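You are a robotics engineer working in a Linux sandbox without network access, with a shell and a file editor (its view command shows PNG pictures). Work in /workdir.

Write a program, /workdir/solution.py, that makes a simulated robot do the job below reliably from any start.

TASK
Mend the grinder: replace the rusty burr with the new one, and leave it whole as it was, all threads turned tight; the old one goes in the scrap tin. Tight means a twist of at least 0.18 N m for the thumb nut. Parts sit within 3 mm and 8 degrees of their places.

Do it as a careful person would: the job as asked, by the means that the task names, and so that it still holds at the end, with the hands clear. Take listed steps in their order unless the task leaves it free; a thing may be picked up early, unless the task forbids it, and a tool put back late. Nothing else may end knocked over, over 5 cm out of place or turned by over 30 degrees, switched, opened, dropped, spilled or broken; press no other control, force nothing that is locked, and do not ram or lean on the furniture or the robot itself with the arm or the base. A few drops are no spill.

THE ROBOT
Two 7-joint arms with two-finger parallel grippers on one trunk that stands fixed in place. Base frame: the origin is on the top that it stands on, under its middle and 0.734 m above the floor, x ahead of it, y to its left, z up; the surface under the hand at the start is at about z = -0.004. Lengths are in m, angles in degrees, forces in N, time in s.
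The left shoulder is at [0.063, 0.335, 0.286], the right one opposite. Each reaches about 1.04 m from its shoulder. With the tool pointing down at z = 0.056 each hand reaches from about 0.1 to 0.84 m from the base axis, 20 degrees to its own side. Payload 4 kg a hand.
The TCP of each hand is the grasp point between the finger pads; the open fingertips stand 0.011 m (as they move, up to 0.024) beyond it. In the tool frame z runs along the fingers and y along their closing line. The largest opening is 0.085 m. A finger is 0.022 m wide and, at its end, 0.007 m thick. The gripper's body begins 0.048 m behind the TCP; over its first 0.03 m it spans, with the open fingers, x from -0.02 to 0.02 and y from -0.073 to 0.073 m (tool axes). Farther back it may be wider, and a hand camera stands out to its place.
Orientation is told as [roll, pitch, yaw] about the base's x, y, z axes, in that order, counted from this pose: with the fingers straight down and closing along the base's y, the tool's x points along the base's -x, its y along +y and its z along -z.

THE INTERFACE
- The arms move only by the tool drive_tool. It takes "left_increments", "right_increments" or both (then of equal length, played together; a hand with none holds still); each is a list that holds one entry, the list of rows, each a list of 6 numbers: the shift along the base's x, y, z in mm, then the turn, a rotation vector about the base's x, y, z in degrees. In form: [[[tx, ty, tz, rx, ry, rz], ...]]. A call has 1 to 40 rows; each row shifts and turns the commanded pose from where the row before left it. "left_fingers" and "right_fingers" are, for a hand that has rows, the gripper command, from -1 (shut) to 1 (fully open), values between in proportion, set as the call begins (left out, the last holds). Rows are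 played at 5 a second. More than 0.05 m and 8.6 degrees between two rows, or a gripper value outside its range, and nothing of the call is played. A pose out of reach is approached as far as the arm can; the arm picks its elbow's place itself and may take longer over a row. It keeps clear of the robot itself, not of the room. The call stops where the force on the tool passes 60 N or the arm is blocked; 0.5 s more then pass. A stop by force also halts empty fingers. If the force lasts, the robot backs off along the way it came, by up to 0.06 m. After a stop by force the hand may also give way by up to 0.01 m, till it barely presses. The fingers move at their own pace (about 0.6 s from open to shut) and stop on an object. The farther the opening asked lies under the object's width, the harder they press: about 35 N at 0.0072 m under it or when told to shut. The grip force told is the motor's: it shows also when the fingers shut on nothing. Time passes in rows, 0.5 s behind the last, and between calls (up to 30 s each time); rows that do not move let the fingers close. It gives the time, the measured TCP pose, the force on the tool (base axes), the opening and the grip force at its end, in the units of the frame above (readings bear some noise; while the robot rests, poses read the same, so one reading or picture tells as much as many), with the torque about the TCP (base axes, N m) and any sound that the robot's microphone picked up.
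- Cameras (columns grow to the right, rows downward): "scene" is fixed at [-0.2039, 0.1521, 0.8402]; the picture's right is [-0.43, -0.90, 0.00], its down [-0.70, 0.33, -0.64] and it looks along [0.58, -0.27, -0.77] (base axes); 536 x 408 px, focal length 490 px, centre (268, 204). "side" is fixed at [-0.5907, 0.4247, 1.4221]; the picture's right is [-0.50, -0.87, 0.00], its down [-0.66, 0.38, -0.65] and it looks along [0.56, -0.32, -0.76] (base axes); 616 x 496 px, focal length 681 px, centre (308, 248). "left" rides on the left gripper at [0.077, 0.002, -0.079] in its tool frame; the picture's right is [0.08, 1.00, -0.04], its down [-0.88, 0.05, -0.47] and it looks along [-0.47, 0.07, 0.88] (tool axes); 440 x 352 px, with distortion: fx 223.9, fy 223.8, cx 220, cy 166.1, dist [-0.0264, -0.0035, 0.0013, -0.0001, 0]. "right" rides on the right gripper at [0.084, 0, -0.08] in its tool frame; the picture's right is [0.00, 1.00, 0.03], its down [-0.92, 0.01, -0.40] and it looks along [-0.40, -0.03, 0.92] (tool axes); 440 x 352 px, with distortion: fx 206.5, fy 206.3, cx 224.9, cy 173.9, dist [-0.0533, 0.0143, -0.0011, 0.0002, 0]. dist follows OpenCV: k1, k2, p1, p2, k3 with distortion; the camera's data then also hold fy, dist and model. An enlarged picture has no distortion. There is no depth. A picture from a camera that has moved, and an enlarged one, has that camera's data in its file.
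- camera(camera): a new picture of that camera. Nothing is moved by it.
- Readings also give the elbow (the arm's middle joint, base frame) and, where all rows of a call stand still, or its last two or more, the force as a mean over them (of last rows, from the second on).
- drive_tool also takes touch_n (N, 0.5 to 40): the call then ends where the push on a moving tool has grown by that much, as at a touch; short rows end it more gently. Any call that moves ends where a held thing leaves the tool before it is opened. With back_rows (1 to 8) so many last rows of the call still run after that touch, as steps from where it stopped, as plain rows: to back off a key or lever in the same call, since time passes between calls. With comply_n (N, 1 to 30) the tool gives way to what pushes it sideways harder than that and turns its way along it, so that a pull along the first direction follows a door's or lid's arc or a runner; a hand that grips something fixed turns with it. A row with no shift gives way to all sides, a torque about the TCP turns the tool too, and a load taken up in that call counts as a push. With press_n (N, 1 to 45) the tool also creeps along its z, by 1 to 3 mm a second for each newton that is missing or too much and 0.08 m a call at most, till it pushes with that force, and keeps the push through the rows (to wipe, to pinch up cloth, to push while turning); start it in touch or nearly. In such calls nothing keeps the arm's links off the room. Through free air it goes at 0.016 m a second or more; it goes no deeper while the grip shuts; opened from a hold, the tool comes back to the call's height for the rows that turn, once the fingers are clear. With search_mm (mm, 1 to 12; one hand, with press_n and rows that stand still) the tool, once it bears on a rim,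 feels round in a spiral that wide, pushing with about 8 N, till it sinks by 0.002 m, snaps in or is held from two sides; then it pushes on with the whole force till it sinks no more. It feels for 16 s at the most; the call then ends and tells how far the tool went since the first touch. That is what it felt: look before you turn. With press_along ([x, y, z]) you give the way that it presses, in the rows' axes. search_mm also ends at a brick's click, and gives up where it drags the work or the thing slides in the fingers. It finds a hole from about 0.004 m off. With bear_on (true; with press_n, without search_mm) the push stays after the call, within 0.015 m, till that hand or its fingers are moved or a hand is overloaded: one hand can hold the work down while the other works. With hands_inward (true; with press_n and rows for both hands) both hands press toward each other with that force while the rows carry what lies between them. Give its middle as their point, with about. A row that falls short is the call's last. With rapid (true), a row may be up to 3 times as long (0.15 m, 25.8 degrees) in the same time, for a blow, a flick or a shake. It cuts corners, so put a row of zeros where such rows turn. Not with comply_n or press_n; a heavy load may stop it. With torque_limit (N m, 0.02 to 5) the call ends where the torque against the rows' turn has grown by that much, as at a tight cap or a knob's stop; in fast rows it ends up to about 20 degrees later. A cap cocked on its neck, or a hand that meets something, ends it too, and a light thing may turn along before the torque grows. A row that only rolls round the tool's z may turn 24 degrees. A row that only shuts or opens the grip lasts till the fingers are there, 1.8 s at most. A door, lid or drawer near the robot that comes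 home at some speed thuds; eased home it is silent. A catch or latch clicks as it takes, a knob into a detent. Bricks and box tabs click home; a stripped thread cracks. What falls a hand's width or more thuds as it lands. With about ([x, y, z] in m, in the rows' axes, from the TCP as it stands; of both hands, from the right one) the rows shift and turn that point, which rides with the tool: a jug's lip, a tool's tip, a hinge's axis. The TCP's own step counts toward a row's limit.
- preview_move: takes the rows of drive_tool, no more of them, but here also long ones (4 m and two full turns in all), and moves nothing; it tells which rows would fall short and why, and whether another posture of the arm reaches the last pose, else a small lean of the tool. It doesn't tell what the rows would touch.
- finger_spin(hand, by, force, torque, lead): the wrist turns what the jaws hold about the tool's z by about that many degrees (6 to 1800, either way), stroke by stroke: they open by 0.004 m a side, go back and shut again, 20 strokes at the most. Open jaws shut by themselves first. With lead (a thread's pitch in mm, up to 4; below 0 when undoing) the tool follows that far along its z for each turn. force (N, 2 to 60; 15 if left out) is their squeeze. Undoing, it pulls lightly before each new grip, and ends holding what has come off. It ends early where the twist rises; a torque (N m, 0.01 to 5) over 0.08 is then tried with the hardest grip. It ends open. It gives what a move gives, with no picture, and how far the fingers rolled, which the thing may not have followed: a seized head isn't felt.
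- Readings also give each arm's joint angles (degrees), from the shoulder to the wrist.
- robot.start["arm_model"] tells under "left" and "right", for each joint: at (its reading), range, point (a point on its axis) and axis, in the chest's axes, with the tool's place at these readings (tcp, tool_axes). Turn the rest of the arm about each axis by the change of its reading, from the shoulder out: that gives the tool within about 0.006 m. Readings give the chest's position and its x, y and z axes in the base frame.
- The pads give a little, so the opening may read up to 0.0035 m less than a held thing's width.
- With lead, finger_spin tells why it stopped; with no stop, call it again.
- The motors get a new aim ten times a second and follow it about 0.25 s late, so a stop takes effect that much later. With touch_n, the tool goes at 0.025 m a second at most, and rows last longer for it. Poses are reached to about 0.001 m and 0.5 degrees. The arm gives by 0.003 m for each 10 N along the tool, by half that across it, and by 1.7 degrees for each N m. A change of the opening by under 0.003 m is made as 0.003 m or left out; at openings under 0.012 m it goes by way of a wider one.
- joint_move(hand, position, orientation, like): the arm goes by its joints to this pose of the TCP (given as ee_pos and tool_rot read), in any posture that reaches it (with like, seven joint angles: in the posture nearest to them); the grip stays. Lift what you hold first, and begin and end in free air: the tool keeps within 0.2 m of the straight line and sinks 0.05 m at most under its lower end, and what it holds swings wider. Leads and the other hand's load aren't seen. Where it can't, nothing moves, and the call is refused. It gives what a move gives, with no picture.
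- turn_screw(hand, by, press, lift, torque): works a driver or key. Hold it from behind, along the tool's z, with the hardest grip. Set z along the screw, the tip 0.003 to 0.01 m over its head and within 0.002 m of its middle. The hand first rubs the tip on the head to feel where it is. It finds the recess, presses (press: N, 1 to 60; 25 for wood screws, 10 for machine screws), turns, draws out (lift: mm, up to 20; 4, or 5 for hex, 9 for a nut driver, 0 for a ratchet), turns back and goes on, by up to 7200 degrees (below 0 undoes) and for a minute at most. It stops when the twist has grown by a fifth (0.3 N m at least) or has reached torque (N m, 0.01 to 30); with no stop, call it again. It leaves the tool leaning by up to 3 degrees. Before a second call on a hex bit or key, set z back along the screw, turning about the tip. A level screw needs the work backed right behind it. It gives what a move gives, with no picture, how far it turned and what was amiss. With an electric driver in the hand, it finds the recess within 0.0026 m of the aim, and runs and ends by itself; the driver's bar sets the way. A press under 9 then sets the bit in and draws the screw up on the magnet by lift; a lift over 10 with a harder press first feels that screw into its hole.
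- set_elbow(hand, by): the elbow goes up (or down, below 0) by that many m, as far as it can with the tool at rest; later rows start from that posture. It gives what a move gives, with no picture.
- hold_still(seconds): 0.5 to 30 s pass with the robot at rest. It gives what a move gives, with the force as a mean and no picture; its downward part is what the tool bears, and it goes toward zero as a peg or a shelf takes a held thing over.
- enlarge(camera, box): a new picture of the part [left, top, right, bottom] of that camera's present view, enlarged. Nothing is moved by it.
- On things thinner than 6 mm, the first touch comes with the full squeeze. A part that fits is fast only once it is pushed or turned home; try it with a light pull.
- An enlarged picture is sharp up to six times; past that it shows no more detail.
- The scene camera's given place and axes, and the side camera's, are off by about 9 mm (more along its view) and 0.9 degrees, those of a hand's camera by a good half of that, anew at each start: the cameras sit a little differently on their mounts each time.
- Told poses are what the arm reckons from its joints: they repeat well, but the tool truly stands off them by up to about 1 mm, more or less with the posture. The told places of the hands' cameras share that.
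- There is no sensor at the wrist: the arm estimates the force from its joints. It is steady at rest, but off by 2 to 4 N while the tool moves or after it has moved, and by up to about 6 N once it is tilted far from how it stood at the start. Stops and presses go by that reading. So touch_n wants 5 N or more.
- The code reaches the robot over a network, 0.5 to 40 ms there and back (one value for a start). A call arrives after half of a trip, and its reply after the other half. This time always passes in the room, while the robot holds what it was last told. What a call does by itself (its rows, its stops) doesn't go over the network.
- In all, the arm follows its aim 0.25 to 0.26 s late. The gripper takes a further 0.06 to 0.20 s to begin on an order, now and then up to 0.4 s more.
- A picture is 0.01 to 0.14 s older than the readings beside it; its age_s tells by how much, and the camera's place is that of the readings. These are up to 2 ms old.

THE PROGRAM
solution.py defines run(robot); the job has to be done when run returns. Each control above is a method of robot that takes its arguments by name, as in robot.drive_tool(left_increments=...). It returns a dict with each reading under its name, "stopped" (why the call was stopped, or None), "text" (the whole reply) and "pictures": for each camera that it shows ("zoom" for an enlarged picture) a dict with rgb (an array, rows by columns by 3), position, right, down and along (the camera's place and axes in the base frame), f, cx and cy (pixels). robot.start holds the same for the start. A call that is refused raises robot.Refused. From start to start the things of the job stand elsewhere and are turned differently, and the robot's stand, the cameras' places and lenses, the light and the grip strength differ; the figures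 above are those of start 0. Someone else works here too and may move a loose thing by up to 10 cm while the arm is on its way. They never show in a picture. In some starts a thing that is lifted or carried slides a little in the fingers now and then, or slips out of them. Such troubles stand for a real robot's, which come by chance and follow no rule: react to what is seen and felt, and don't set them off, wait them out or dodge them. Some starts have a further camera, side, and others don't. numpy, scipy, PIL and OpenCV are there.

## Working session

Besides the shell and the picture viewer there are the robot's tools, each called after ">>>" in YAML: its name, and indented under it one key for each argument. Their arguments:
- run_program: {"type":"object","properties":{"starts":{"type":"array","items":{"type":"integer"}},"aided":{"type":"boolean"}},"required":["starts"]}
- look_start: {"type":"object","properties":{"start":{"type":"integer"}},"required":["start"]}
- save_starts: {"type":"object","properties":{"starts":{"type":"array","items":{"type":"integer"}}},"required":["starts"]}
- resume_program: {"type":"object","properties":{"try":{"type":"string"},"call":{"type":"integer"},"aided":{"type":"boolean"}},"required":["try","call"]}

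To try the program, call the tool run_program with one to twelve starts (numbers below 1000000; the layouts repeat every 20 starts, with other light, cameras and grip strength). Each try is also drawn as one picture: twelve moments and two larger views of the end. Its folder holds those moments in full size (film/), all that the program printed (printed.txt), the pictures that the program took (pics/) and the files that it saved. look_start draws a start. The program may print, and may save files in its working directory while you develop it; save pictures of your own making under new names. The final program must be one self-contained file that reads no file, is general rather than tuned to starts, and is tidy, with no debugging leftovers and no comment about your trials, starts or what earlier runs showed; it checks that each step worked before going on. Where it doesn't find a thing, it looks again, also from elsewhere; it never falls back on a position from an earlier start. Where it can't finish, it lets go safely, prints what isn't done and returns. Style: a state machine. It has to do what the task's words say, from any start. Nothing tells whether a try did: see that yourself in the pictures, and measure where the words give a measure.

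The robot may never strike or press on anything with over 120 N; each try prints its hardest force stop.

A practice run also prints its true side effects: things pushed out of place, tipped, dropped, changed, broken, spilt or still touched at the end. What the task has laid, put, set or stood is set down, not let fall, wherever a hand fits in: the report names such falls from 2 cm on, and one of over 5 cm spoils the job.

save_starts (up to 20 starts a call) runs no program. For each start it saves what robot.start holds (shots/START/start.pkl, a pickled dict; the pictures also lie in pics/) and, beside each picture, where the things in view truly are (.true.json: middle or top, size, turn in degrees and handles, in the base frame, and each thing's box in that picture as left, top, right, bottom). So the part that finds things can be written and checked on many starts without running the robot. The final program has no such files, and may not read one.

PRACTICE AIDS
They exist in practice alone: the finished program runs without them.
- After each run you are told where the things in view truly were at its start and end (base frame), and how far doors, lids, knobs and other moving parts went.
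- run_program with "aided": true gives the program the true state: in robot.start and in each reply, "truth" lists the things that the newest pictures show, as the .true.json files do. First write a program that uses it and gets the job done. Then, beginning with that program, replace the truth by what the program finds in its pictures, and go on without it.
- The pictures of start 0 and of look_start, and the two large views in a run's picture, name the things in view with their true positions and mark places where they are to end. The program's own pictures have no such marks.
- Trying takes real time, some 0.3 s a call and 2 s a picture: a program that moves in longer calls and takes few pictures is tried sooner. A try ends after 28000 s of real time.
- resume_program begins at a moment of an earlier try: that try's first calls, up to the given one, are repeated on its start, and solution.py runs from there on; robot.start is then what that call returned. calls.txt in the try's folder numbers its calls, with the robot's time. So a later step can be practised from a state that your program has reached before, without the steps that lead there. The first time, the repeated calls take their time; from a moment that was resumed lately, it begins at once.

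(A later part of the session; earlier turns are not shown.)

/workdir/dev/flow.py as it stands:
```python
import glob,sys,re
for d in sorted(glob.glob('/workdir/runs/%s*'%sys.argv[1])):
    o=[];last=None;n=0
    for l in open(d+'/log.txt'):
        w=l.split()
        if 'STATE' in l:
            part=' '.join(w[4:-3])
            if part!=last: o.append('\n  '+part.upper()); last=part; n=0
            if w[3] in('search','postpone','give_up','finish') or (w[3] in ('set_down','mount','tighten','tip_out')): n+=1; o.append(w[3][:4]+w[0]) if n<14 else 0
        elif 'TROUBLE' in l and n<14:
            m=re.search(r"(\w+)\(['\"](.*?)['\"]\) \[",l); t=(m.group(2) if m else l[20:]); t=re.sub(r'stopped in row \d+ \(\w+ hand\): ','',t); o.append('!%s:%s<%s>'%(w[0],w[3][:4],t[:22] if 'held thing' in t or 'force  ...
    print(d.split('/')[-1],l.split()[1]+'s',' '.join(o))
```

>>> run_program:
  starts: [1000,1001,1002,1003,110,112,113,114,115,116,118,119]
  aided: true

```text
start 1000: the program ran to its end; ended at 825 s after 444 calls; force stops 0; side effects: none; picture: runs/034_start1000/film.png
truly, at the start (base frame, m): grinder base middle [0.201, -0.014, 0.088], turned -57.0 degrees; burr middle [0.248, 0.098, 0.015], turned -84.0 degrees; brass hopper middle [0.201, -0.014, 0.118], turned -57.0 degrees; grinder crank middle [0.223, -0.048, 0.173], turned -57.0 degrees; thumb nut middle [0.201, -0.014, 0.178], turned -57.0 degrees; rusty burr middle [0.201, -0.014, 0.098], turned -57.0 degrees; scrap top [0.273, -0.336, 0.0], turned -83.0 degrees; grinder leaflet middle [0.467, -0.178, 0.129], turned -80.0 degrees; scrap tin middle [0.273, -0.336, 0.008], turned -83.0 degrees
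truly, at the end (base frame, m): grinder base middle [0.201, -0.015, 0.088], turned -57.0 degrees; burr middle [0.201, -0.014, 0.098], turned -80.0 degrees; brass hopper middle [0.202, -0.015, 0.118], turned -57.0 degrees; grinder crank middle [0.222, -0.048, 0.173], turned -59.0 degrees; thumb nut middle [0.201, -0.015, 0.178], turned -72.0 degrees; rusty burr middle [0.272, -0.335, 0.019], turned -55.0 degrees; scrap top [0.273, -0.336, 0.0], turned -83.0 degrees
The grinder is mended.

start 1001: the program ran to its end; ended at 811 s after 439 calls; force stops 0; side effects: none; picture: runs/034_start1001/film.png
truly, at the start (base frame, m): grinder base middle [0.246, 0.026, 0.095], turned -131.0 degrees; burr middle [0.238, 0.226, 0.018], turned -54.0 degrees; brass hopper middle [0.246, 0.026, 0.127], turned -131.0 degrees; grinder crank middle [0.218, -0.006, 0.182], turned -131.0 degrees; thumb nut middle [0.246, 0.026, 0.191], turned -58.0 degrees; rusty burr middle [0.246, 0.026, 0.106], turned -131.0 degrees; scrap top [0.25, -0.194, 0.002], turned -60.0 degrees; grinder leaflet middle [0.52, 0.006, 0.131], turned -91.0 degrees; scrap tin middle [0.25, -0.194, 0.011], turned -60.0 degrees
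truly, at the end (base frame, m): grinder base middle [0.246, 0.026, 0.095], turned -131.0 degrees; burr middle [0.246, 0.026, 0.106], turned -87.0 degrees; brass hopper middle [0.247, 0.026, 0.127], turned -131.0 degrees; grinder crank middle [0.218, -0.005, 0.184], turned -132.0 degrees; thumb nut middle [0.246, 0.026, 0.19], turned -9.0 degrees; rusty burr middle [0.252, -0.193, 0.022], turned -144.0 degrees; scrap top [0.25, -0.194, 0.002], turned -60.0 degrees
The grinder is mended.

start 1002: the program ran to its end; ended at 684 s after 376 calls; force stops 0; side effects: none; picture: runs/034_start1002/film.png
truly, at the start (base frame, m): grinder base middle [0.469, 0.017, 0.089], turned 111.0 degrees; burr middle [0.431, -0.191, 0.011], turned 81.0 degrees; brass hopper middle [0.469, 0.017, 0.12], turned 111.0 degrees; grinder crank middle [0.454, 0.056, 0.176], turned 111.0 degrees; thumb nut middle [0.469, 0.017, 0.185], turned -153.0 degrees; rusty burr middle [0.469, 0.017, 0.099], turned 111.0 degrees; scrap top [0.407, 0.19, -0.004], turned 79.0 degrees; grinder leaflet middle [0.207, -0.016, 0.124], turned 100.0 degrees; scrap tin middle [0.407, 0.19, 0.005], turned 79.0 degrees
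truly, at the end (base frame, m): grinder base middle [0.469, 0.016, 0.089], turned 111.0 degrees; burr middle [0.469, 0.016, 0.099], turned -38.0 degrees; brass hopper middle [0.469, 0.017, 0.12], turned 110.0 degrees; grinder crank middle [0.454, 0.055, 0.178], turned 110.0 degrees; thumb nut middle [0.469, 0.016, 0.183], turned -36.0 degrees; rusty burr middle [0.407, 0.188, 0.016], turned 114.0 degrees; scrap top [0.407, 0.19, -0.004], turned 79.0 degrees
The grinder is mended.

start 1003: the program ran to its end; ended at 836 s after 450 calls; force stops 0; side effects: none; picture: runs/034_start1003/film.png
truly, at the start (base frame, m): grinder base middle [0.603, 0.042, 0.087], turned 94.0 degrees; burr middle [0.478, -0.188, 0.011], turned 86.0 degrees; brass hopper middle [0.603, 0.042, 0.118], turned 94.0 degrees; grinder crank middle [0.601, 0.083, 0.172], turned 93.0 degrees; thumb nut middle [0.603, 0.042, 0.18], turned 107.0 degrees; rusty burr middle [0.603, 0.042, 0.097], turned 94.0 degrees; scrap top [0.429, 0.214, -0.004], turned 86.0 degrees; grinder leaflet middle [0.204, 0.016, 0.124], turned 89.0 degrees; scrap tin middle [0.429, 0.214, 0.005], turned 86.0 degrees
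truly, at the end (base frame, m): grinder base middle [0.603, 0.042, 0.087], turned 94.0 degrees; burr middle [0.603, 0.042, 0.097], turned -4.0 degrees; brass hopper middle [0.603, 0.042, 0.118], turned 95.0 degrees; grinder crank middle [0.602, 0.083, 0.174], turned 92.0 degrees; thumb nut middle [0.603, 0.042, 0.179], turned -165.0 degrees; rusty burr middle [0.429, 0.214, 0.015], turned -130.0 degrees; scrap top [0.429, 0.214, -0.004], turned 86.0 degrees
The grinder is mended.

start 110: the program ran to its end; ended at 649 s after 366 calls; force stops 0; side effects: none; picture: runs/034_start110/film.png
truly, at the start (base frame, m): grinder base middle [0.489, 0.054, 0.085], turned 153.0 degrees; burr middle [0.724, 0.053, 0.012], turned -157.0 degrees; brass hopper middle [0.489, 0.054, 0.115], turned 153.0 degrees; grinder crank middle [0.453, 0.073, 0.168], turned 153.0 degrees; thumb nut middle [0.489, 0.054, 0.176], turned -23.0 degrees; rusty burr middle [0.489, 0.054, 0.095], turned 153.0 degrees; scrap top [0.315, 0.108, -0.003], turned -177.0 degrees; scrap tin middle [0.315, 0.108, 0.005], turned -177.0 degrees; grinder leaflet middle [0.587, -0.21, 0.126], turned 159.0 degrees
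truly, at the end (base frame, m): grinder base middle [0.489, 0.054, 0.085], turned 152.0 degrees; burr middle [0.489, 0.054, 0.095], turned 114.0 degrees; brass hopper middle [0.489, 0.054, 0.115], turned 151.0 degrees; grinder crank middle [0.455, 0.073, 0.17], turned 150.0 degrees; thumb nut middle [0.489, 0.054, 0.175], turned 74.0 degrees; rusty burr middle [0.316, 0.108, 0.016], turned -89.0 degrees; scrap top [0.315, 0.108, -0.003], turned -177.0 degrees
The grinder is mended.

start 112: the program ran to its end; ended at 706 s after 384 calls; force stops 0; side effects: none; picture: runs/034_start112/film.png
truly, at the start (base frame, m): grinder base middle [0.188, -0.133, 0.093], turned -104.0 degrees; burr middle [0.193, 0.151, 0.018], turned -75.0 degrees; brass hopper middle [0.188, -0.133, 0.123], turned -104.0 degrees; grinder crank middle [0.178, -0.173, 0.177], turned -104.0 degrees; thumb nut middle [0.188, -0.133, 0.185], turned 68.0 degrees; rusty burr middle [0.188, -0.133, 0.102], turned -104.0 degrees; scrap top [0.226, -0.319, 0.002], turned -86.0 degrees; grinder leaflet middle [0.489, -0.087, 0.131], turned -76.0 degrees
truly, at the end (base frame, m): grinder base middle [0.188, -0.132, 0.093], turned -104.0 degrees; burr middle [0.188, -0.132, 0.102], turned -45.0 degrees; brass hopper middle [0.188, -0.132, 0.123], turned -104.0 degrees; grinder crank middle [0.177, -0.171, 0.179], turned -106.0 degrees; thumb nut middle [0.188, -0.132, 0.184], turned 161.0 degrees; rusty burr middle [0.226, -0.32, 0.022], turned -133.0 degrees; scrap top [0.226, -0.319, 0.002], turned -86.0 degrees
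The grinder is mended.

start 113: the program ran to its end; ended at 775 s after 418 calls; force stops 0; side effects: none; picture: runs/034_start113/film.png
truly, at the start (base frame, m): grinder base middle [0.263, 0.1, 0.091], turned -81.0 degrees; burr middle [0.187, 0.254, 0.016], turned -102.0 degrees; brass hopper middle [0.263, 0.1, 0.122], turned -81.0 degrees; grinder crank middle [0.27, 0.06, 0.177], turned -81.0 degrees; thumb nut middle [0.263, 0.1, 0.183], turned 84.0 degrees; rusty burr middle [0.263, 0.1, 0.101], turned -81.0 degrees; scrap top [0.213, -0.169, 0.001], turned -80.0 degrees; grinder leaflet middle [0.519, 0.039, 0.129], turned -93.0 degrees; scrap tin middle [0.213, -0.169, 0.009], turned -80.0 degrees
truly, at the end (base frame, m): grinder base middle [0.263, 0.1, 0.091], turned -81.0 degrees; burr middle [0.264, 0.099, 0.101], turned -163.0 degrees; brass hopper middle [0.263, 0.1, 0.122], turned -82.0 degrees; grinder crank middle [0.269, 0.06, 0.177], turned -83.0 degrees; thumb nut middle [0.263, 0.1, 0.183], turned -59.0 degrees; rusty burr middle [0.212, -0.169, 0.02], turned -112.0 degrees; scrap top [0.213, -0.169, 0.001], turned -80.0 degrees
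The grinder is mended.

start 114: the program ran to its end; ended at 727 s after 385 calls; force stops 0; side effects: none; picture: runs/034_start114/film.png
truly, at the start (base frame, m): grinder base middle [0.557, 0.024, 0.089], turned 86.0 degrees; burr middle [0.418, -0.26, 0.016], turned 69.0 degrees; brass hopper middle [0.557, 0.024, 0.119], turned 86.0 degrees; grinder crank middle [0.56, 0.063, 0.172], turned 86.0 degrees; thumb nut middle [0.557, 0.024, 0.178], turned -82.0 degrees; rusty burr middle [0.557, 0.024, 0.099], turned 86.0 degrees; scrap top [0.398, 0.195, 0.001], turned 92.0 degrees; scrap tin middle [0.398, 0.195, 0.011], turned 92.0 degrees; grinder leaflet middle [0.217, 0.014, 0.13], turned 88.0 degrees
truly, at the end (base frame, m): grinder base middle [0.557, 0.023, 0.089], turned 86.0 degrees; burr middle [0.557, 0.023, 0.099], turned 53.0 degrees; brass hopper middle [0.557, 0.023, 0.119], turned 86.0 degrees; grinder crank middle [0.561, 0.063, 0.173], turned 85.0 degrees; thumb nut middle [0.557, 0.023, 0.178], turned -42.0 degrees; rusty burr middle [0.398, 0.194, 0.02], turned -4.0 degrees; scrap top [0.398, 0.195, 0.001], turned 92.0 degrees
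The grinder is mended.

start 115: the program ran to its end; ended at 2467 s after 1636 calls; force stops 0; side effects: none; picture: runs/034_start115/film.png
truly, at the start (base frame, m): grinder base middle [0.229, -0.022, 0.086], turned -90.0 degrees; burr middle [0.186, 0.217, 0.013], turned -97.0 degrees; brass hopper middle [0.229, -0.022, 0.116], turned -90.0 degrees; grinder crank middle [0.229, -0.061, 0.17], turned -90.0 degrees; thumb nut middle [0.229, -0.022, 0.175], turned -90.0 degrees; rusty burr middle [0.229, -0.022, 0.096], turned -90.0 degrees; scrap top [0.168, -0.199, -0.002], turned -105.0 degrees; grinder leaflet middle [0.47, 0.069, 0.127], turned -97.0 degrees
truly, at the end (base frame, m): grinder base middle [0.229, -0.02, 0.086], turned -91.0 degrees; burr middle [0.186, 0.217, 0.013], turned -97.0 degrees; brass hopper middle [0.268, 0.227, 0.033], turned -21.0 degrees; grinder crank middle [0.237, 0.121, 0.009], turned -150.0 degrees; thumb nut middle [0.089, 0.138, 0.003], turned 49.0 degrees; rusty burr middle [0.065, 0.405, 0.008], turned -111.0 degrees; scrap top [0.168, -0.199, -0.002], turned -105.0 degrees; grinder leaflet middle [0.47, 0.069, 0.127], turned -97.0 degrees
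Not done: rusty burr to the tin; new burr to the grinder; hopper to the grinder; crank to the grinder; thumb nut to the grinder

start 116: the program ran to its end; ended at 1061 s after 592 calls; force stops 0; side effects: none; picture: runs/034_start116/film.png
truly, at the start (base frame, m): grinder base middle [0.169, -0.081, 0.086], turned -127.0 degrees; burr middle [0.202, 0.167, 0.013], turned -63.0 degrees; brass hopper middle [0.169, -0.081, 0.115], turned -127.0 degrees; grinder crank middle [0.145, -0.113, 0.169], turned -127.0 degrees; thumb nut middle [0.169, -0.081, 0.174], turned -127.0 degrees; rusty burr middle [0.169, -0.081, 0.095], turned -127.0 degrees; scrap top [0.186, -0.269, -0.002], turned -74.0 degrees; grinder leaflet middle [0.487, 0.024, 0.127], turned -106.0 degrees
truly, at the end (base frame, m): grinder base middle [0.169, -0.081, 0.086], turned -126.0 degrees; burr middle [0.202, 0.167, 0.013], turned -63.0 degrees; brass hopper middle [0.33, 0.179, 0.033], turned -45.0 degrees; grinder crank middle [0.037, 0.138, 0.009], turned -91.0 degrees; thumb nut middle [0.269, 0.058, 0.003], turned -115.0 degrees; rusty burr middle [0.028, -0.181, 0.013], turned -45.0 degrees; scrap top [0.186, -0.269, -0.002], turned -74.0 degrees; scrap tin middle [0.186, -0.269, 0.008], turned -74.0 degrees
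Not done: rusty burr to the tin; new burr to the grinder; hopper to the grinder; crank to the grinder; thumb nut to the grinder

start 118: the program ran to its end; ended at 856 s after 569 calls; force stops 0; side effects: none; picture: runs/034_start118/film.png
truly, at the start (base frame, m): grinder base middle [0.054, -0.188, 0.081], turned -104.0 degrees; burr middle [0.234, 0.109, 0.009], turned -106.0 degrees; brass hopper middle [0.054, -0.188, 0.11], turned -104.0 degrees; grinder crank middle [0.044, -0.226, 0.162], turned -104.0 degrees; thumb nut middle [0.054, -0.188, 0.169], turned 168.0 degrees; rusty burr middle [0.054, -0.188, 0.09], turned -104.0 degrees; scrap top [0.222, -0.338, -0.006], turned -83.0 degrees; grinder leaflet middle [0.468, -0.098, 0.123], turned -107.0 degrees
truly, at the end (base frame, m): grinder base middle [0.053, -0.188, 0.081], turned -104.0 degrees; burr middle [0.053, -0.188, 0.09], turned 44.0 degrees; brass hopper middle [0.053, -0.189, 0.11], turned -105.0 degrees; grinder crank middle [0.043, -0.226, 0.163], turned -106.0 degrees; thumb nut middle [0.053, -0.188, 0.168], turned 12.0 degrees; rusty burr middle [0.223, -0.337, 0.013], turned -120.0 degrees; scrap top [0.222, -0.338, -0.006], turned -83.0 degrees
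The grinder is mended.

start 119: the program ran to its end; ended at 745 s after 409 calls; force stops 0; side effects: none; picture: runs/034_start119/film.png
truly, at the start (base frame, m): grinder base middle [0.204, -0.018, 0.091], turned -48.0 degrees; burr middle [0.181, 0.234, 0.015], turned -104.0 degrees; brass hopper middle [0.204, -0.018, 0.122], turned -48.0 degrees; grinder crank middle [0.231, -0.049, 0.179], turned -48.0 degrees; thumb nut middle [0.204, -0.018, 0.184], turned -48.0 degrees; rusty burr middle [0.204, -0.018, 0.101], turned -48.0 degrees; scrap top [0.166, -0.192, 0.0], turned -88.0 degrees; grinder leaflet middle [0.423, -0.035, 0.128], turned -91.0 degrees
truly, at the end (base frame, m): grinder base middle [0.204, -0.019, 0.091], turned -47.0 degrees; burr middle [0.203, -0.019, 0.101], turned -164.0 degrees; brass hopper middle [0.203, -0.02, 0.122], turned -49.0 degrees; grinder crank middle [0.23, -0.05, 0.179], turned -49.0 degrees; thumb nut middle [0.204, -0.019, 0.184], turned -89.0 degrees; rusty burr middle [0.166, -0.192, 0.02], turned -77.0 degrees; scrap top [0.166, -0.192, 0.0], turned -88.0 degrees
The grinder is mended.
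```

```bash
cd /workdir; ls; ls runs | tail -30; cd dev; python flow.py 034 2>&1 | tail -60
```

```text
dev
pics
runs
shots
solution.py
solution_033.py
src
src_v1
src_v2
src_v3
src_v4
src_v5
start0
tools
032_start103
032_start106
032_start107
032_start94
032_start95
032_start96
032_start98
032_start99
033_start1000
033_start1001
033_start1002
033_start1003
033_start1004
033_start1005
033_start1006
033_start1007
033_start1008
033_start1009
034_start1000
034_start1001
034_start1002
034_start1003
034_start110
034_start112
034_start113
034_start114
034_start115
034_start116
034_start118
034_start119
  CRANK set_139 
  HOPPER set_155 
  RUSTY BURR set_202 
  NEW BURR !233:appr<the hand did not follow> moun254 
  HOPPER moun276 
  CRANK moun294 
  THUMB NUT moun316 tigh395 
   fini409
034_start114 727s 
  THUMB NUT set_124 !125:set_<the held thing left th> sear128 
  CRANK set_147 !148:set_<the held thing left th> sear151 
  HOPPER !168:lift<the held thing left th> sear171 set_183 
  RUSTY BURR set_199 
  NEW BURR moun222 
  HOPPER moun242 
  CRANK moun260 
  THUMB NUT moun283 tigh370 
   fini378
034_start115 2467s 
  THUMB NUT set_140 
  CRANK set_156 
  HOPPER set_172 
  RUSTY BURR set_220 !226:set_<the held thing left th> sear229 !249:sear<the hand did not follow> sear252 post330 
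  HOPPER tip_338 set_341 !342:set_<the held thing left th> sear345 set_376 
  RUSTY BURR sear401 post409 
  HOPPER tip_417 !419:tip_<the held thing left th> sear422 
  RUSTY BURR sear446 post519 
  HOPPER tip_542 set_549 
  RUSTY BURR sear581 post716 
  HOPPER tip_738 set_745 
  RUSTY BURR sear777 post913 
  HOPPER tip_924 !931:tip_<the held thing left th> sear934 set_954 
  RUSTY BURR sear985 post1123 
  HOPPER tip_1131 !1132:tip_<the held thing left th> sear1135 
  RUSTY BURR sear1143 post1319 !1319:post<the rusty burr cannot be seen or reached> sear1322 post1467 !1467:post<the rusty burr cannot be seen or reached> sear1470 post1634 !1634:post<the rusty burr cannot be seen or reached> give1634
034_start116 1061s 
  THUMB NUT set_129 
  CRANK set_150 !151:set_<the held thing left th> sear154 !174:grip<the fingers met something on their way to the cr> set_184 
  HOPPER set_209 
  RUSTY BURR set_257 !282:set_<the scrap tin is not to be seen> set_285 !307:set_<the scrap tin is not to be seen> set_310 !342:set_<the scrap tin is not to be seen> set_345 !367:set_<the scrap tin is not to be seen> set_370 !403:set_<the scrap tin is not to be seen> set_406 !433:set_<the scrap tin is not to be seen> set_436 !469:set_<the scrap tin is not to be seen> set_472 !473:set_<the held thing left th> sear476 set_492 set_511 set_533 !556:set_<the scrap tin is not to be seen> set_559 !581:set_<the scrap tin is not to be seen>
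034_start118 856s 
  THUMB NUT set_215 
  CRANK set_240 
  HOPPER set_263 
  RUSTY BURR set_280 
  NEW BURR moun308 
  HOPPER moun332 
  CRANK moun358 
  THUMB NUT moun382 tigh551 
   fini559
034_start119 745s 
  THUMB NUT set_123 
  CRANK set_139 
  HOPPER set_155 
  RUSTY BURR set_203 
  NEW BURR moun252 
  HOPPER moun275 
  CRANK moun295 
  THUMB NUT moun313 tigh386 
   fini400
```

```bash
cd /workdir; wc -l src/*; cat src/00_head.py src/30_arm.py src/40_parts.py
```

```text
   91 src/00_head.py
  106 src/10_shapes.py
  275 src/20_vision.py
  112 src/25_find.py
  296 src/30_arm.py
  135 src/40_parts.py
  470 src/50_job.py
  394 src/60_states.py
 1879 total
"""Mend the coffee grinder: swap its rusty burr for the new one.

A state machine (class Job) takes the thumb nut, the crank and the hopper off, lays the
rusty burr in the scrap tin, and builds the grinder up again with the new burr.  Every part
is measured in the hand camera's pictures, by fitting its edges, just before it is gripped,
while it is held, and after it is let go.  Lengths are in m and angles in degrees, unless
said otherwise; a pose is a 4 x 4 matrix.
"""
import contextlib
import itertools
from functools import cached_property

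import cv2
import numpy as np
from scipy.ndimage import gaussian_filter
from scipy.optimize import least_squares
from scipy.spatial.transform import Rotation

MM = 0.001
X, Y, Z = np.eye(3)


# ---------------------------------------------------------------- poses

def pose(at=(0, 0, 0), axes=np.eye(3)):
    result = np.eye(4)
    result[:3, :3], result[:3, 3] = axes, at
    return result


def turn(axis, angle):
    return Rotation.from_rotvec(np.asarray(axis, float) * angle, degrees=True).as_matrix()


def turn_between(a, b):
    """The rotation vector that takes pose a's axes to pose b's."""
    return Rotation.from_matrix(b[:3, :3] @ a[:3, :3].T).as_rotvec(degrees=True)


def upright(at, yaw=0.0):
    return pose(at, turn(Z, yaw))


def shifted(frame, by):
    return pose(frame[:3, 3] + by, frame[:3, :3])


def turned(frame, by, about):
    """The pose after the rotation vector by has acted about a point."""
    axes = turn(by, 1)
    return pose(about + axes @ (frame[:3, 3] - about), axes @ frame[:3, :3])


def inverse(frame):
    return pose(-frame[:3, :3].T @ frame[:3, 3], frame[:3, :3].T)


def carry(frame, points):
    return np.asarray(points) @ frame[:3, :3].T + frame[:3, 3]


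def norm(vectors):
    return np.sqrt(np.einsum("...i,...i", vectors, vectors))


def unit(vectors):
    return vectors / np.maximum(norm(vectors), 1e-12)[..., None]


def bearing(vector):
    return np.degrees(np.arctan2(vector[1], vector[0]))


def yaw_of(frame):
    return bearing(frame[:3, 0])


def tilt_of(frame):
    return np.degrees(np.arccos(np.clip(frame[2, 2], -1, 1)))


def wrap(angle, period=360.0):
    return (angle + period / 2) % period - period / 2


def grid(*axes):
    return np.stack(np.meshgrid(*axes, indexing="ij"), -1).reshape(-1, len(axes))


def span(half, step):
    return np.arange(-round(half / step), round(half / step) + 1) * step
# ---------------------------------------------------------------- arms

PAD = 0.016  # a part is gripped this far beyond the TCP
GAP = 0.003  # the least room that a hand wants
REST = np.zeros((2, 6))  # rows that let the arm come to rest


class Trouble(Exception):
    """A step did not work."""


class NoWay(Trouble):
    """A hand cannot get to a pose; it has not moved."""


class Limb(Body):
    """A part of the robot itself."""


def tool_pose(at, yaw, pitch=0.0, beyond=0.0):
    """The tool pose that has its point beyond the TCP at a place.  Pitch raises the camera."""
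    axes = turn(Z, yaw) @ turn(Y, pitch) @ np.diag([-1, 1, -1])
    return pose(at - beyond * axes[:, 2], axes)


def heading(tool):
    return bearing(tool[:3, 1]) - 90


def straight(a, b, step=0.04):
    """Poses from a (left out) to b, each within one row of the last."""
    shift, twist = b[:3, 3] - a[:3, 3], turn_between(a, b)
    count = int(max(norm(shift) / step, norm(twist) / 8)) + 1
    return [pose(a[:3, 3] + shift * part, turn(twist, part) @ a[:3, :3]) for part in np.arange(1, count + 1) / count]


def rod(a, b, radius):
    end = norm(b - a) / MM + 45
    axes = Rotation.align_vectors([b - a], [Z])[0].as_matrix()
    return Limb([Lathe([(0, -45), (radius, -45), (radius, end), (0, end)], [], [])], pose(a, axes))


def fingers(opening):
    """The fingers' shape in the tool frame."""
    half = opening / 2 / MM
    tip = 24.5 - 57 + np.sqrt(57 ** 2 - (half - 5) ** 2)
    return [Bar((-wide, half + inner, tip - back), (wide, half + outer, tip - front), yaw) for yaw in (0, 180)
            for wide, inner, outer, back, front in ((12, -0.3, 9, 40, -1), (9, 6, 16, 60, 10), (20, 4, 32, 75, 40))]


def hand_balls(opening):
    """Balls (x, y, z, radius) in the tool frame that cover pads, fingers, body, wrist and camera."""
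    half = opening / 2
    pads = [(x, half + y, z, radius) for x in (-0.005, 0.005)
            for y, z, radius in ((0.0035, 0.017, 0.0075), (0.005, 0.004, 0.009), (0.007, -0.011, 0.011))]
    finger = np.array([*pads, (0, half + 0.016, -0.034, 0.022), (0, 0.030 + half / 2, -0.064, 0.026)])
    return np.vstack([finger, finger * [1, -1, 1, 1], grid([0], [0], span(0.08, 0.04) - 0.18, [0.046]),
                      (0.085, 0, -0.09, 0.034), (0.06, 0, -0.13, 0.036)])


class Arm:
    """One arm with its gripper and its hand camera."""

    def __init__(self, robot, side):
        self.robot, self.side, self.reading = robot, side, robot.start
        model = robot.start["arm_model"][side]
        joints = np.array(model["point"])
        self.shoulder = robot.start["chest position"] + np.r_[joints[0, :2], joints[1, 2]]
        self.links = norm(np.diff([joints[1], joints[3], joints[5], model["tcp"]], axis=0))
        self.mirror = np.array([1, np.sign(self.shoulder[1]), 1])
        self.swing = np.sign(model["axis"][0][2])
        aside = self.mirror * [0.2, 0.6, 0.43]
        self.home = tool_pose(aside, self.easy_yaw(aside))
        self.fix, self.white, self.calibrated = np.zeros(6), np.ones(3), False
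        self.snags = []  # poses at which the arm got stuck
        self.lens = View(robot.start["pictures"][side], self.fix)
        self.lens.told = inverse(self.tool) @ self.lens.told
        self.take(robot.start)

    # readings

    def take(self, reading):
        """Take over a reading after which the commanded pose, aim, is the measured one."""
        self.reading = reading
        self.aim, self.samples = self.tool, 1

    def read(self, name):
        return np.array(self.reading[f"{self.side}_{name}"])

    @property
    def tool(self):
        axes = Rotation.from_euler("xyz", self.read("tool_rot"), degrees=True).as_matrix()
        return pose(self.read("ee_pos"), axes @ np.diag([-1, 1, -1]))

    @property
    def opening(self):
        return float(self.read("gripper_width"))

    @property
    def twist(self):
        return float(self.read("ft_torque")[2])

    @property
    def tangled(self):
        """Whether the shoulder or the wrist has bent over backward, or a joint is wound to its end."""
        angles = self.read("joint angles")
        return angles[5] < 0 or angles[1] < -15 and abs(angles[2]) > 90 or abs(angles[::2]).max() > 173

    def bodies(self):
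        """This arm, as something for the other to keep clear of."""
        chain = [self.shoulder * [1, 1, 0], self.shoulder, self.read("elbow"),
                 carry(self.tool, -Z * self.links[2]), self.tool[:3, 3]]
        return [rod(*link) for link in zip(chain, chain[1:], (59, 59, 55, 50))]

    # pictures

    def picture(self, box):
        picture = self.robot.enlarge(camera=self.side, box=[int(edge) for edge in box])["pictures"]["zoom"]
        return View(picture, self.fix, self.white, [Body(fingers(self.opening), self.tool)])

    def look(self, body, margin):
        """An enlarged view of a body and a margin round it."""
        near = carry(inverse(self.tool), body.corners())[:, None] + margin * unit(grid(*[(-1, 0, 1)] * 3))
        pixels = np.clip(self.lens.project(near).reshape(-1, 2), 0, self.lens.size)
        half = np.clip(np.max(np.ptp(pixels, axis=0) / self.lens.size), 0.18, 1) * self.lens.size / 2
        middle = np.clip((pixels.min(0) + pixels.max(0)) / 2, half, self.lens.size - half)
        return self.picture([*(middle - half), *(middle + half)])

    def look_round(self):
        """Two views that cover all that the fingers leave free."""
        return [self.picture(np.multiply(box, np.tile(self.lens.size, 2)))
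                for box in ((0, 0, 0.6, 0.6), (0.4, 0, 1, 0.6))]

    # planning

    def easy_yaw(self, at):
        """The yaw with the wrist in the middle of its range: the camera faces the shoulder."""
        return bearing(at - self.shoulder) + 180

    def posture(self, tools, sway=0.0):
        """Elbow, wrist and the joints' least distance from their limits, with the elbow swayed so far from up."""
        upper, fore, hand = self.links
        ahead, along = tools[:, :3, 0], tools[:, :3, 2]
        wrist = tools[:, :3, 3] - hand * along
        far, out = norm(wrist - self.shoulder), unit(wrist - self.shoulder)
        cosine = np.clip((upper ** 2 + far ** 2 - fore ** 2) / (2 * upper * far), -1, 1)[:, None]
        up = Rotation.from_rotvec(out * sway, degrees=True).apply(unit(Z - out * out[:, 2:]))
        elbow = self.shoulder + upper * (cosine * out + np.sqrt(1 - cosine ** 2) * up)
        forearm = unit(wrist - elbow)
        fold = np.degrees(np.arccos(np.clip((far ** 2 - upper ** 2 - fore ** 2) / (2 * upper * fore), -1, 1)))
        bend = np.degrees(np.arccos((forearm * along).sum(1)))
        roll = bearing([(forearm * ahead).sum(1), (forearm * tools[:, :3, 1]).sum(1)])
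        snags = [norm((tools - snag)[:, :3, 3]) / MM + 90 * norm(ahead - snag[:3, 0]) - 30 for snag in self.snags]
        return elbow, wrist, np.min([fold - 15, 141 - fold, bend - 10, 114 - bend, (175 - abs(roll)) / 2, *snags,
                                     165 - abs(bearing(out.T)), (far * norm(out[:, :2]) - 0.15) / (3 * MM)], 0)

    def elbow_room(self, tools, bodies, sway):
        """For each tool pose, the gap between the swayed arm and the things that the robot does not dodge itself."""
        elbow, wrist, _ = self.posture(tools, sway)
        centres = np.vstack([np.linspace(wrist, elbow, 8), np.linspace(elbow, self.shoulder, 8)[1:-2]])
        gaps = [body.distance(centres).min(0) - 0.064 for body in bodies if not isinstance(body, Limb)]
        return np.min([np.ones(len(tools)), *gaps], 0)

    def room(self, tools, opening, bodies, load=()):
        """For each tool pose, the gap between the bodies and the hand, its load and the arm."""
        elbow, wrist, _ = self.posture(tools)
        balls = np.vstack([hand_balls(opening), np.c_[np.reshape(load, (-1, 3)), np.zeros(len(load))]])
        centres = np.hstack([balls[:, :3] @ tools[:, :3, :3].transpose(0, 2, 1) + tools[:, None, :3, 3],
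                             np.linspace(wrist, elbow, 7, axis=1)])
        gaps = np.min([body.distance(centres) - np.r_[balls[:, 3], [0.052] * 7] for body in bodies], (0, 2))
        return np.min([gaps, *(self.elbow_room(tools, bodies, sway) for sway in (-25, 25))], 0)

    def merit(self, tools, rise, opening, bodies, gap=GAP, load=()):
        """How well the tool can go to each pose and straight up from it: under 0 not, 1 with ease."""
        ups = np.unique(np.linspace(0, rise, 4))
        tools = np.array([shifted(tool, Z * up) for tool in tools for up in ups])
        ease = np.array([self.posture(tools)[2] / 25, (self.room(tools, opening, bodies, load) - gap) / 0.03])
        ease = ease.reshape(2, -1, len(ups)).min(2)
        return np.minimum(ease.min(0), 1) + 0.02 * np.clip(ease, 0, 3).sum(0) * (ease.min(0) > 0)

    def arc(self, a, b, height, bulge):
        """Poses from over a to over b: round the shoulder, at that height at least, and within reach."""
        outs = [(tool[:3, 3] - self.shoulder)[:2] for tool in (a, b)]
        yaws = [bearing(out) + 180 + wrap(heading(tool) - bearing(out) - 180) for out, tool in zip(outs, (a, b))]
        leans = [pose(axes=turn(Z, -yaw) @ tool[:3, :3]) for yaw, tool in zip(yaws, (a, b))]
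        ends = np.array([[bearing(out), norm(out), max(tool[2, 3], height) - self.shoulder[2], yaw]
                         for out, tool, yaw in zip(outs, (a, b), yaws)])
        count = int(max(*abs(ends[1] - ends[0]) / [3, 0.025, 0.025, 7], abs(bulge) / 0.01)) + 2
        for part in np.linspace(0, 1, count):
            angle, far, up, yaw = ends[0] + part * (ends[1] - ends[0])
            out, axes = turn(Z, angle)[:, 0], turn(Z, yaw) @ turn(turn_between(*leans), part) @ leans[0][:3, :3]
            at = (far + bulge * np.sin(np.pi * part)) * out + up * Z
            wrist = at - self.links[2] * axes[:, 2]
            beyond = norm(wrist[:2]) - np.sqrt(max((self.links[:2].sum() - 0.014) ** 2 - wrist[2] ** 2, 0))
            yield pose(self.shoulder + at - max(beyond, 0) * unit(wrist * [1, 1, 0]), axes)

    def route(self, start, goal, bodies, load):
        """The lowest way up, across and down that is in reach and clear of the bodies."""
        routes = []
        for height, bulge in itertools.product(np.arange(min(start[2, 3], goal[2, 3]), 0.48, 0.03), (0, 0.1, -0.1)):
            corners = [start, *self.arc(start, goal, height, bulge), goal]
            path = np.array([start] + [tool for a, b in zip(corners, corners[1:]) for tool in straight(a, b)])
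            room, ease = self.room(path, self.opening, bodies, load), self.posture(path)[2]
            need = np.min([room[end] - 0.003 + 0.2 * norm(path[:, :2, 3] - path[end, :2, 3]) for end in (0, -1)], 0)
            strain = max(min(0, ease[0] - 1) - ease.min(), 0)
            routes.append((min((room - np.minimum(need, 0.03)).min(), 0) - 0.005 * strain, path[1:]))
            if routes[-1][0] == 0:
                break
        spare, path = max(routes, key=lambda entry: entry[0], default=(-1, None))
        if spare < -0.018:
            raise NoWay("there is no clear way for the hand")
        return path

    # moves

    def drive(self, rows, opening=None, **options):
        """Play rows of shifts (m) and turns; give why they were stopped, if they were."""
        if opening is not None:
            options[f"{self.side}_fingers"] = float(np.clip(opening / 0.0425 - 1, -1, 1))
        for some in np.split(np.array(rows), range(40, len(rows), 40)):
            options[f"{self.side}_increments"] = [(some / [MM, MM, MM, 1, 1, 1]).tolist()]
            self.reading = self.robot.drive_tool(**options)
            for row in some:
                self.aim = shifted(turned(self.aim, row[3:], self.aim[:3, 3]), row[:3])
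            astray = norm((self.tool - self.aim)[:3, 3]) > 0.005 or norm(turn_between(self.tool, self.aim)) > 3
            if self.reading["stopped"] or astray or "press_n" in options:
                self.take(self.reading)
                return self.reading["stopped"] or "the hand did not follow"
        return None

    def follow(self, path, **options):
        path = [self.aim, *straight(self.aim, path[0]), *path[1:]]
        rows = [np.r_[b[:3, 3] - a[:3, 3], turn_between(a, b)] for a, b in zip(path, path[1:])]
        return self.drive([*rows, *REST], **options)

    def go(self, path, **options):
        """Follow a path through free air.  The poses reached scatter round the aim, which their mean corrects."""
        stopped = self.follow(path, **options)
        if stopped:
            raise Trouble(stopped)
        shift, twist = (self.tool - self.aim)[:3, 3], turn_between(self.aim, self.tool)
        self.samples = min(self.samples + 1, 8) if norm(shift) < 1.6 * MM and norm(twist) < 1.2 else 1
        self.aim = shifted(turned(self.aim, twist / self.samples, self.aim[:3, 3]), shift / self.samples)

    def move(self, goal, step=0.03, **options):
        self.go(straight(self.aim, goal, step), **options)

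    def rise(self, by, step=0.015, **options):
        self.move(shifted(self.aim, Z * by), step, **options)

    def feel(self, goal, step=0.002, force=6):
        """Move gently up or down; tell whether something was touched.  A touch leaves the aim on its line."""
        touched = bool(self.follow(straight(self.aim, goal, step), touch_n=force))
        if touched and norm((self.tool - goal)[:2, 3]) < 0.003 and norm(turn_between(self.tool, goal)) < 2:
            self.aim = shifted(goal, Z * (self.tool - goal)[2, 3])
        return touched

    def roll(self, angle, rise=0.0, step=23.5):
        """Turn about the tool's own axis, counterclockwise from above."""
        count = int(abs(angle) / step) + 1
        stopped = self.drive([np.r_[Z * rise, -self.aim[:3, 2] * angle] / count] * count)
        if stopped:
            raise Trouble(stopped)

    def jaws(self, opening):
        self.drive(REST[:1], opening)

    def raise_elbow(self, sag):
        """Put the elbow up again if it has sunk by more than that."""
        if self.posture(self.tool[None])[0][0, 2] - self.read("elbow")[2] > sag:
            self.take(self.robot.set_elbow(hand=self.side, by=0.2))

    def travel(self, goal, bodies, load):
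        """Go to a pose.  The elbow sways on the way: where that matters, stop often to put it up."""
        try:
            path = self.route(self.aim, goal, bodies, load)
        except NoWay:
            path = np.vstack([self.route(*ends, bodies, load) for ends in ((self.aim, self.home), (self.home, goal))])
        free = all(min(self.posture(path, sway)[2].min(), self.elbow_room(path, bodies, sway).min()) > 0
                   for sway in span(75, 15))
        for leg in np.array_split(path, 1 if free else len(path) // 6 + 1):
            self.raise_elbow(0.12 if free else 0.035)
            opening = self.opening
            try:
                self.go(leg)
            except Trouble:
                if abs(self.opening - opening) < 0.003:
                    self.snags.append(self.tool)
                raise

    def stow(self):
        """Go home by the joints, into a posture with each of them near its middle."""
        at = self.home[:3, 3]
        self.take(self.robot.joint_move(
            hand=self.side, position=at.tolist(), orientation=[0, 0, float(wrap(self.easy_yaw(at)))],
            like=[float(self.swing * bearing(at - self.shoulder)), 0, 0, 87, 0, 93, 0]))
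# ---------------------------------------------------------------- parts

SHAFT_TOP = 0.1883  # heights on the grinder count from the table, at scale 1
THREAD_PITCH = 1.0 * MM
FALLEN = 12  # the tilt from which on a part does not count as standing


class Grasp:
    """A way to hold a part: the tool's pose in the part's frame, the width between the pads,
    and the part's pose when it is set down on the origin.  In a rough one it may turn as the fingers shut."""

    def __init__(self, tool, width, rest=pose(), rough=False):
        self.tool, self.width, self.opening, self.rest, self.rough = tool, width, width + 0.015, rest, rough
        self.retreat = pose(-Z * 0.055 * (width > 0.04))  # the hopper's cone overhangs fingers that hold its foot


class Part(Body):
    """A part of the grinder.  Its frame lies on its axis, at its foot.

    seat is the height of its foot on the grinder.  waists are the round places (x, z, width) where
    it can be gripped.  Standing, it is gripped by the first, with the tool at that pitch and at one
    of its yaws.  It can rest at those tilts.  A lie is a turn about its x and then one about y: lies
    are those on a bare table, leans those against something.  It looks the same again after a turn
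    by period (0: after any turn).  place is "grinder", "table", "case", "tin", "hand" or "lost".
    """

    yaws = range(0, 360, 15)
    leans = [(tilt, 0) for tilt in range(25, 350, 20)]

    def __init__(self, name, shape, seat, waists, tilts, pitch=0.0, period=0.0):
        super().__init__(shape, pose())
        self.name, self.seat, self.waists = name, seat * MM, np.array(waists) * MM
        self.pitch, self.period, self.tilts, self.lies = pitch, period, tilts, [(tilt, 0) for tilt in tilts]
        self.place, self.seat_yaw, self.palettes = "grinder", 0.0, []
        self.stray = 0.3  # when it is lost, it is looked for up to this far from where it was

    @property
    def fallen(self):
        return tilt_of(self.frame) > FALLEN

    def settle(self, frame):
        """Take over a measured pose.  Of the yaws that look alike, a standing part keeps the nearest."""
        if tilt_of(frame) <= FALLEN:
            change = wrap(yaw_of(frame) - yaw_of(self.frame), self.period) if self.period else 0
            frame = upright(frame[:3, 3], yaw_of(self.frame) + change)
        self.frame = frame

    def learn_colours(self, view, frame):
        inside = cv2.erode(view.covered([self.moved(frame)]), np.ones((5, 5))) > 0
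        self.palettes.append(palette(view.colours[inside & view.free_of([])]))

    def grasp(self, yaw, pitch=0.0):
        _, height, width = self.waists[0] * self.scale
        return Grasp(tool_pose(Z * height, yaw, self.pitch + pitch, PAD), width)

    def lying(self, at, lie):
        """Copies of the part that rest on a point in that lie, turned every way."""
        rest = self.resting(turn(Y, lie[1]) @ turn(X, lie[0]))
        yaws = np.arange(0, 360 if lie[0] % 180 else max(self.period, 1), 7.5 if self.period else 12)
        return [self.moved(upright(at, yaw) @ rest) for yaw in yaws]

    def turn_overs(self, floor):
        """Grasps of the fallen part, each with its worth: the nearer to upright it sets the part down,
        the deeper the part lies between the pads and the less the tool leans, the more."""
        axis, corners = self.frame[:3, 2], self.corners()
        yaws = bearing(axis) + np.arange(0, 360, 45 if tilt_of(self.frame) > 180 - FALLEN else 180)
        tilts = sorted({*span(24, 12), *self.tilts, *np.negative(self.tilts)}, key=abs)
        pitches = np.arange(-35, 64, 7)
        for x, z, width in self.waists * self.scale:
            across = np.outer([-1, 1], width / 2 + np.array([0.002, 0.008, 0.014])).ravel()
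            pads = grid(span(0.012, 0.012), across, [0.023, 0.016, 0.008, 0, -0.02])
            balls = hand_balls(width) + [0, 0, 0, 0.005]
            balls = np.vstack([balls[balls[:, 2] < -0.02], grid([-0.011, 0.011], [0], [0.024], [MM])])
            for yaw, pitch, out, aside in grid(yaws, pitches, (0, 0.0025, 0.005), span(0.007, 0.0035)):
                tool = tool_pose(carry(self.frame, [x, 0, z]), yaw, pitch, PAD + out) @ pose(X * aside)
                centres, way_in = carry(tool, balls[:, :3]), carry(tool, pads)[:, None] + np.linspace(0, Z * 0.05, 26)
                if (centres[:, 2] - balls[:, 3]).min() < floor or self.holds(way_in).any():
                    continue
                lean = bearing([axis[2], axis @ turn(Z, yaw)[:, 0]])
                for tilt in tilts:
                    put = pitch + wrap(tilt - lean)
                    axes = turn(tool[:3, 1], put - pitch)
                    clear = (centres @ axes[2] - balls[:, 3]).min() > (corners @ axes[2]).min()
                    if clear and pitches[0] <= put <= pitches[-1]:
                        gain = 1 - abs(tilt) / 200 if abs(tilt) < abs(lean) - 2 * FALLEN or tilt == 0 else 0.2
                        strain = (out + abs(aside) / 3) / 0.025 + ((pitch - 12) ** 2 + (put - 12) ** 2) / 140 ** 2
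                        rest = self.resting(axes @ self.frame[:3, :3])
                        yield gain * (1 - strain), Grasp(inverse(self.frame) @ tool, width, rest)
                        break

    def pinches(self, floor):
        """Rough grasps from all sides, each with its worth, which serve to move the part as it lies."""
        cells = self.middle + grid(*[span(self.radius, 0.002)] * 3)
        cells, axis, rest = cells[self.holds(cells)], self.frame[:3, 2], self.resting(self.frame[:3, :3])
        for at in (self.middle, *carry(self.frame, [(x, 0, z) for x, z, _ in self.waists * self.scale])):
            for yaw, pitch, aside in grid(range(0, 360, 15), (0, -25, 25, 50), span(0.009, 0.009)):
                tool = tool_pose(np.r_[at[:2], max(at[2], floor + 0.014)], bearing(axis) + yaw, pitch, PAD)
                tool = shifted(tool, aside * np.cross(Z, tool[:3, 1]))
                x, y, z = carry(inverse(tool), cells[:, None] - np.linspace(0, Z * 0.05, 6)).T
                between = y[(abs(x) < 0.013) & (z < 0.027)]
                if np.any((abs(x[0]) < 0.01) & (z[0] < 0.021)) and np.ptp(between) < 0.068:
                    skew = abs(wrap(yaw, 90)) * (norm(axis[:2]) if self.period < 360 else 1)
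                    worth = 1 - skew / 90 - abs(pitch) / 250 - abs(aside) / 0.06
                    tool = inverse(self.frame) @ tool @ pose(Y * (between.min() + between.max()) / 2)
                    yield worth, Grasp(tool, 0.002 * round(np.ptp(between) / 0.002), rest, rough=True)


class Crank(Part):
    yaws = 0, 180, -10, 10, 170, 190
    leans = [(180, 0), *itertools.product((0, 82, -82, 180), (-22, -11, 11, 22))]

    def __init__(self):
        super().__init__("crank", CRANK, 165, [(0, 10.5, 20), (80, 19.5, 21.5)], (0, 74, -74, 90, -90), period=360)
        self.lies.append((180, -13))

    def turn_overs(self, floor):
        """Upside down, it is taken by the hub and rolled far enough to sink on its side.  Right side
        up, it only has to be levelled."""
        tilt, yaw = tilt_of(self.frame), yaw_of(self.frame)
        if 30 < tilt < 145:
            yield from super().turn_overs(floor)
            return
        _, height, width = self.waists[0] * self.scale
        for way, roll in grid((0, 180), (-50, 50)):
            tool = tool_pose(carry(self.frame, Z * (height if tilt < 90 else 0.002)), yaw + way, 0, PAD)
            rolled = shifted(self.resting(turn(tool[:3, 0], roll) @ self.frame[:3, :3]), Z * 0.005)
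            yield 1.0, Grasp(inverse(self.frame) @ tool, width, pose() if tilt < 90 else rolled)


def grinder_parts():
    burr = dict(shape=BURR, seat=85, waists=[(0, 35.5, 17.2), (0, 31, 17.2), (0, 4, 34.6)], tilts=(0, 107, 180))
    return (Part("thumb nut", NUT, 176.5, [(0, 11.3, 24.6), (0, 13, 24.6), (0, 6, 24.6)], (0, 47, 90, 180)),
            Crank(),
            Part("hopper", HOPPER, 85, [(0, 68, 19.2), (0, 10, 49.6)], (0, 72, 145, 180), period=120),
            Part("rusty burr", pitch=30, **burr), Part("new burr", pitch=30, **burr))
```

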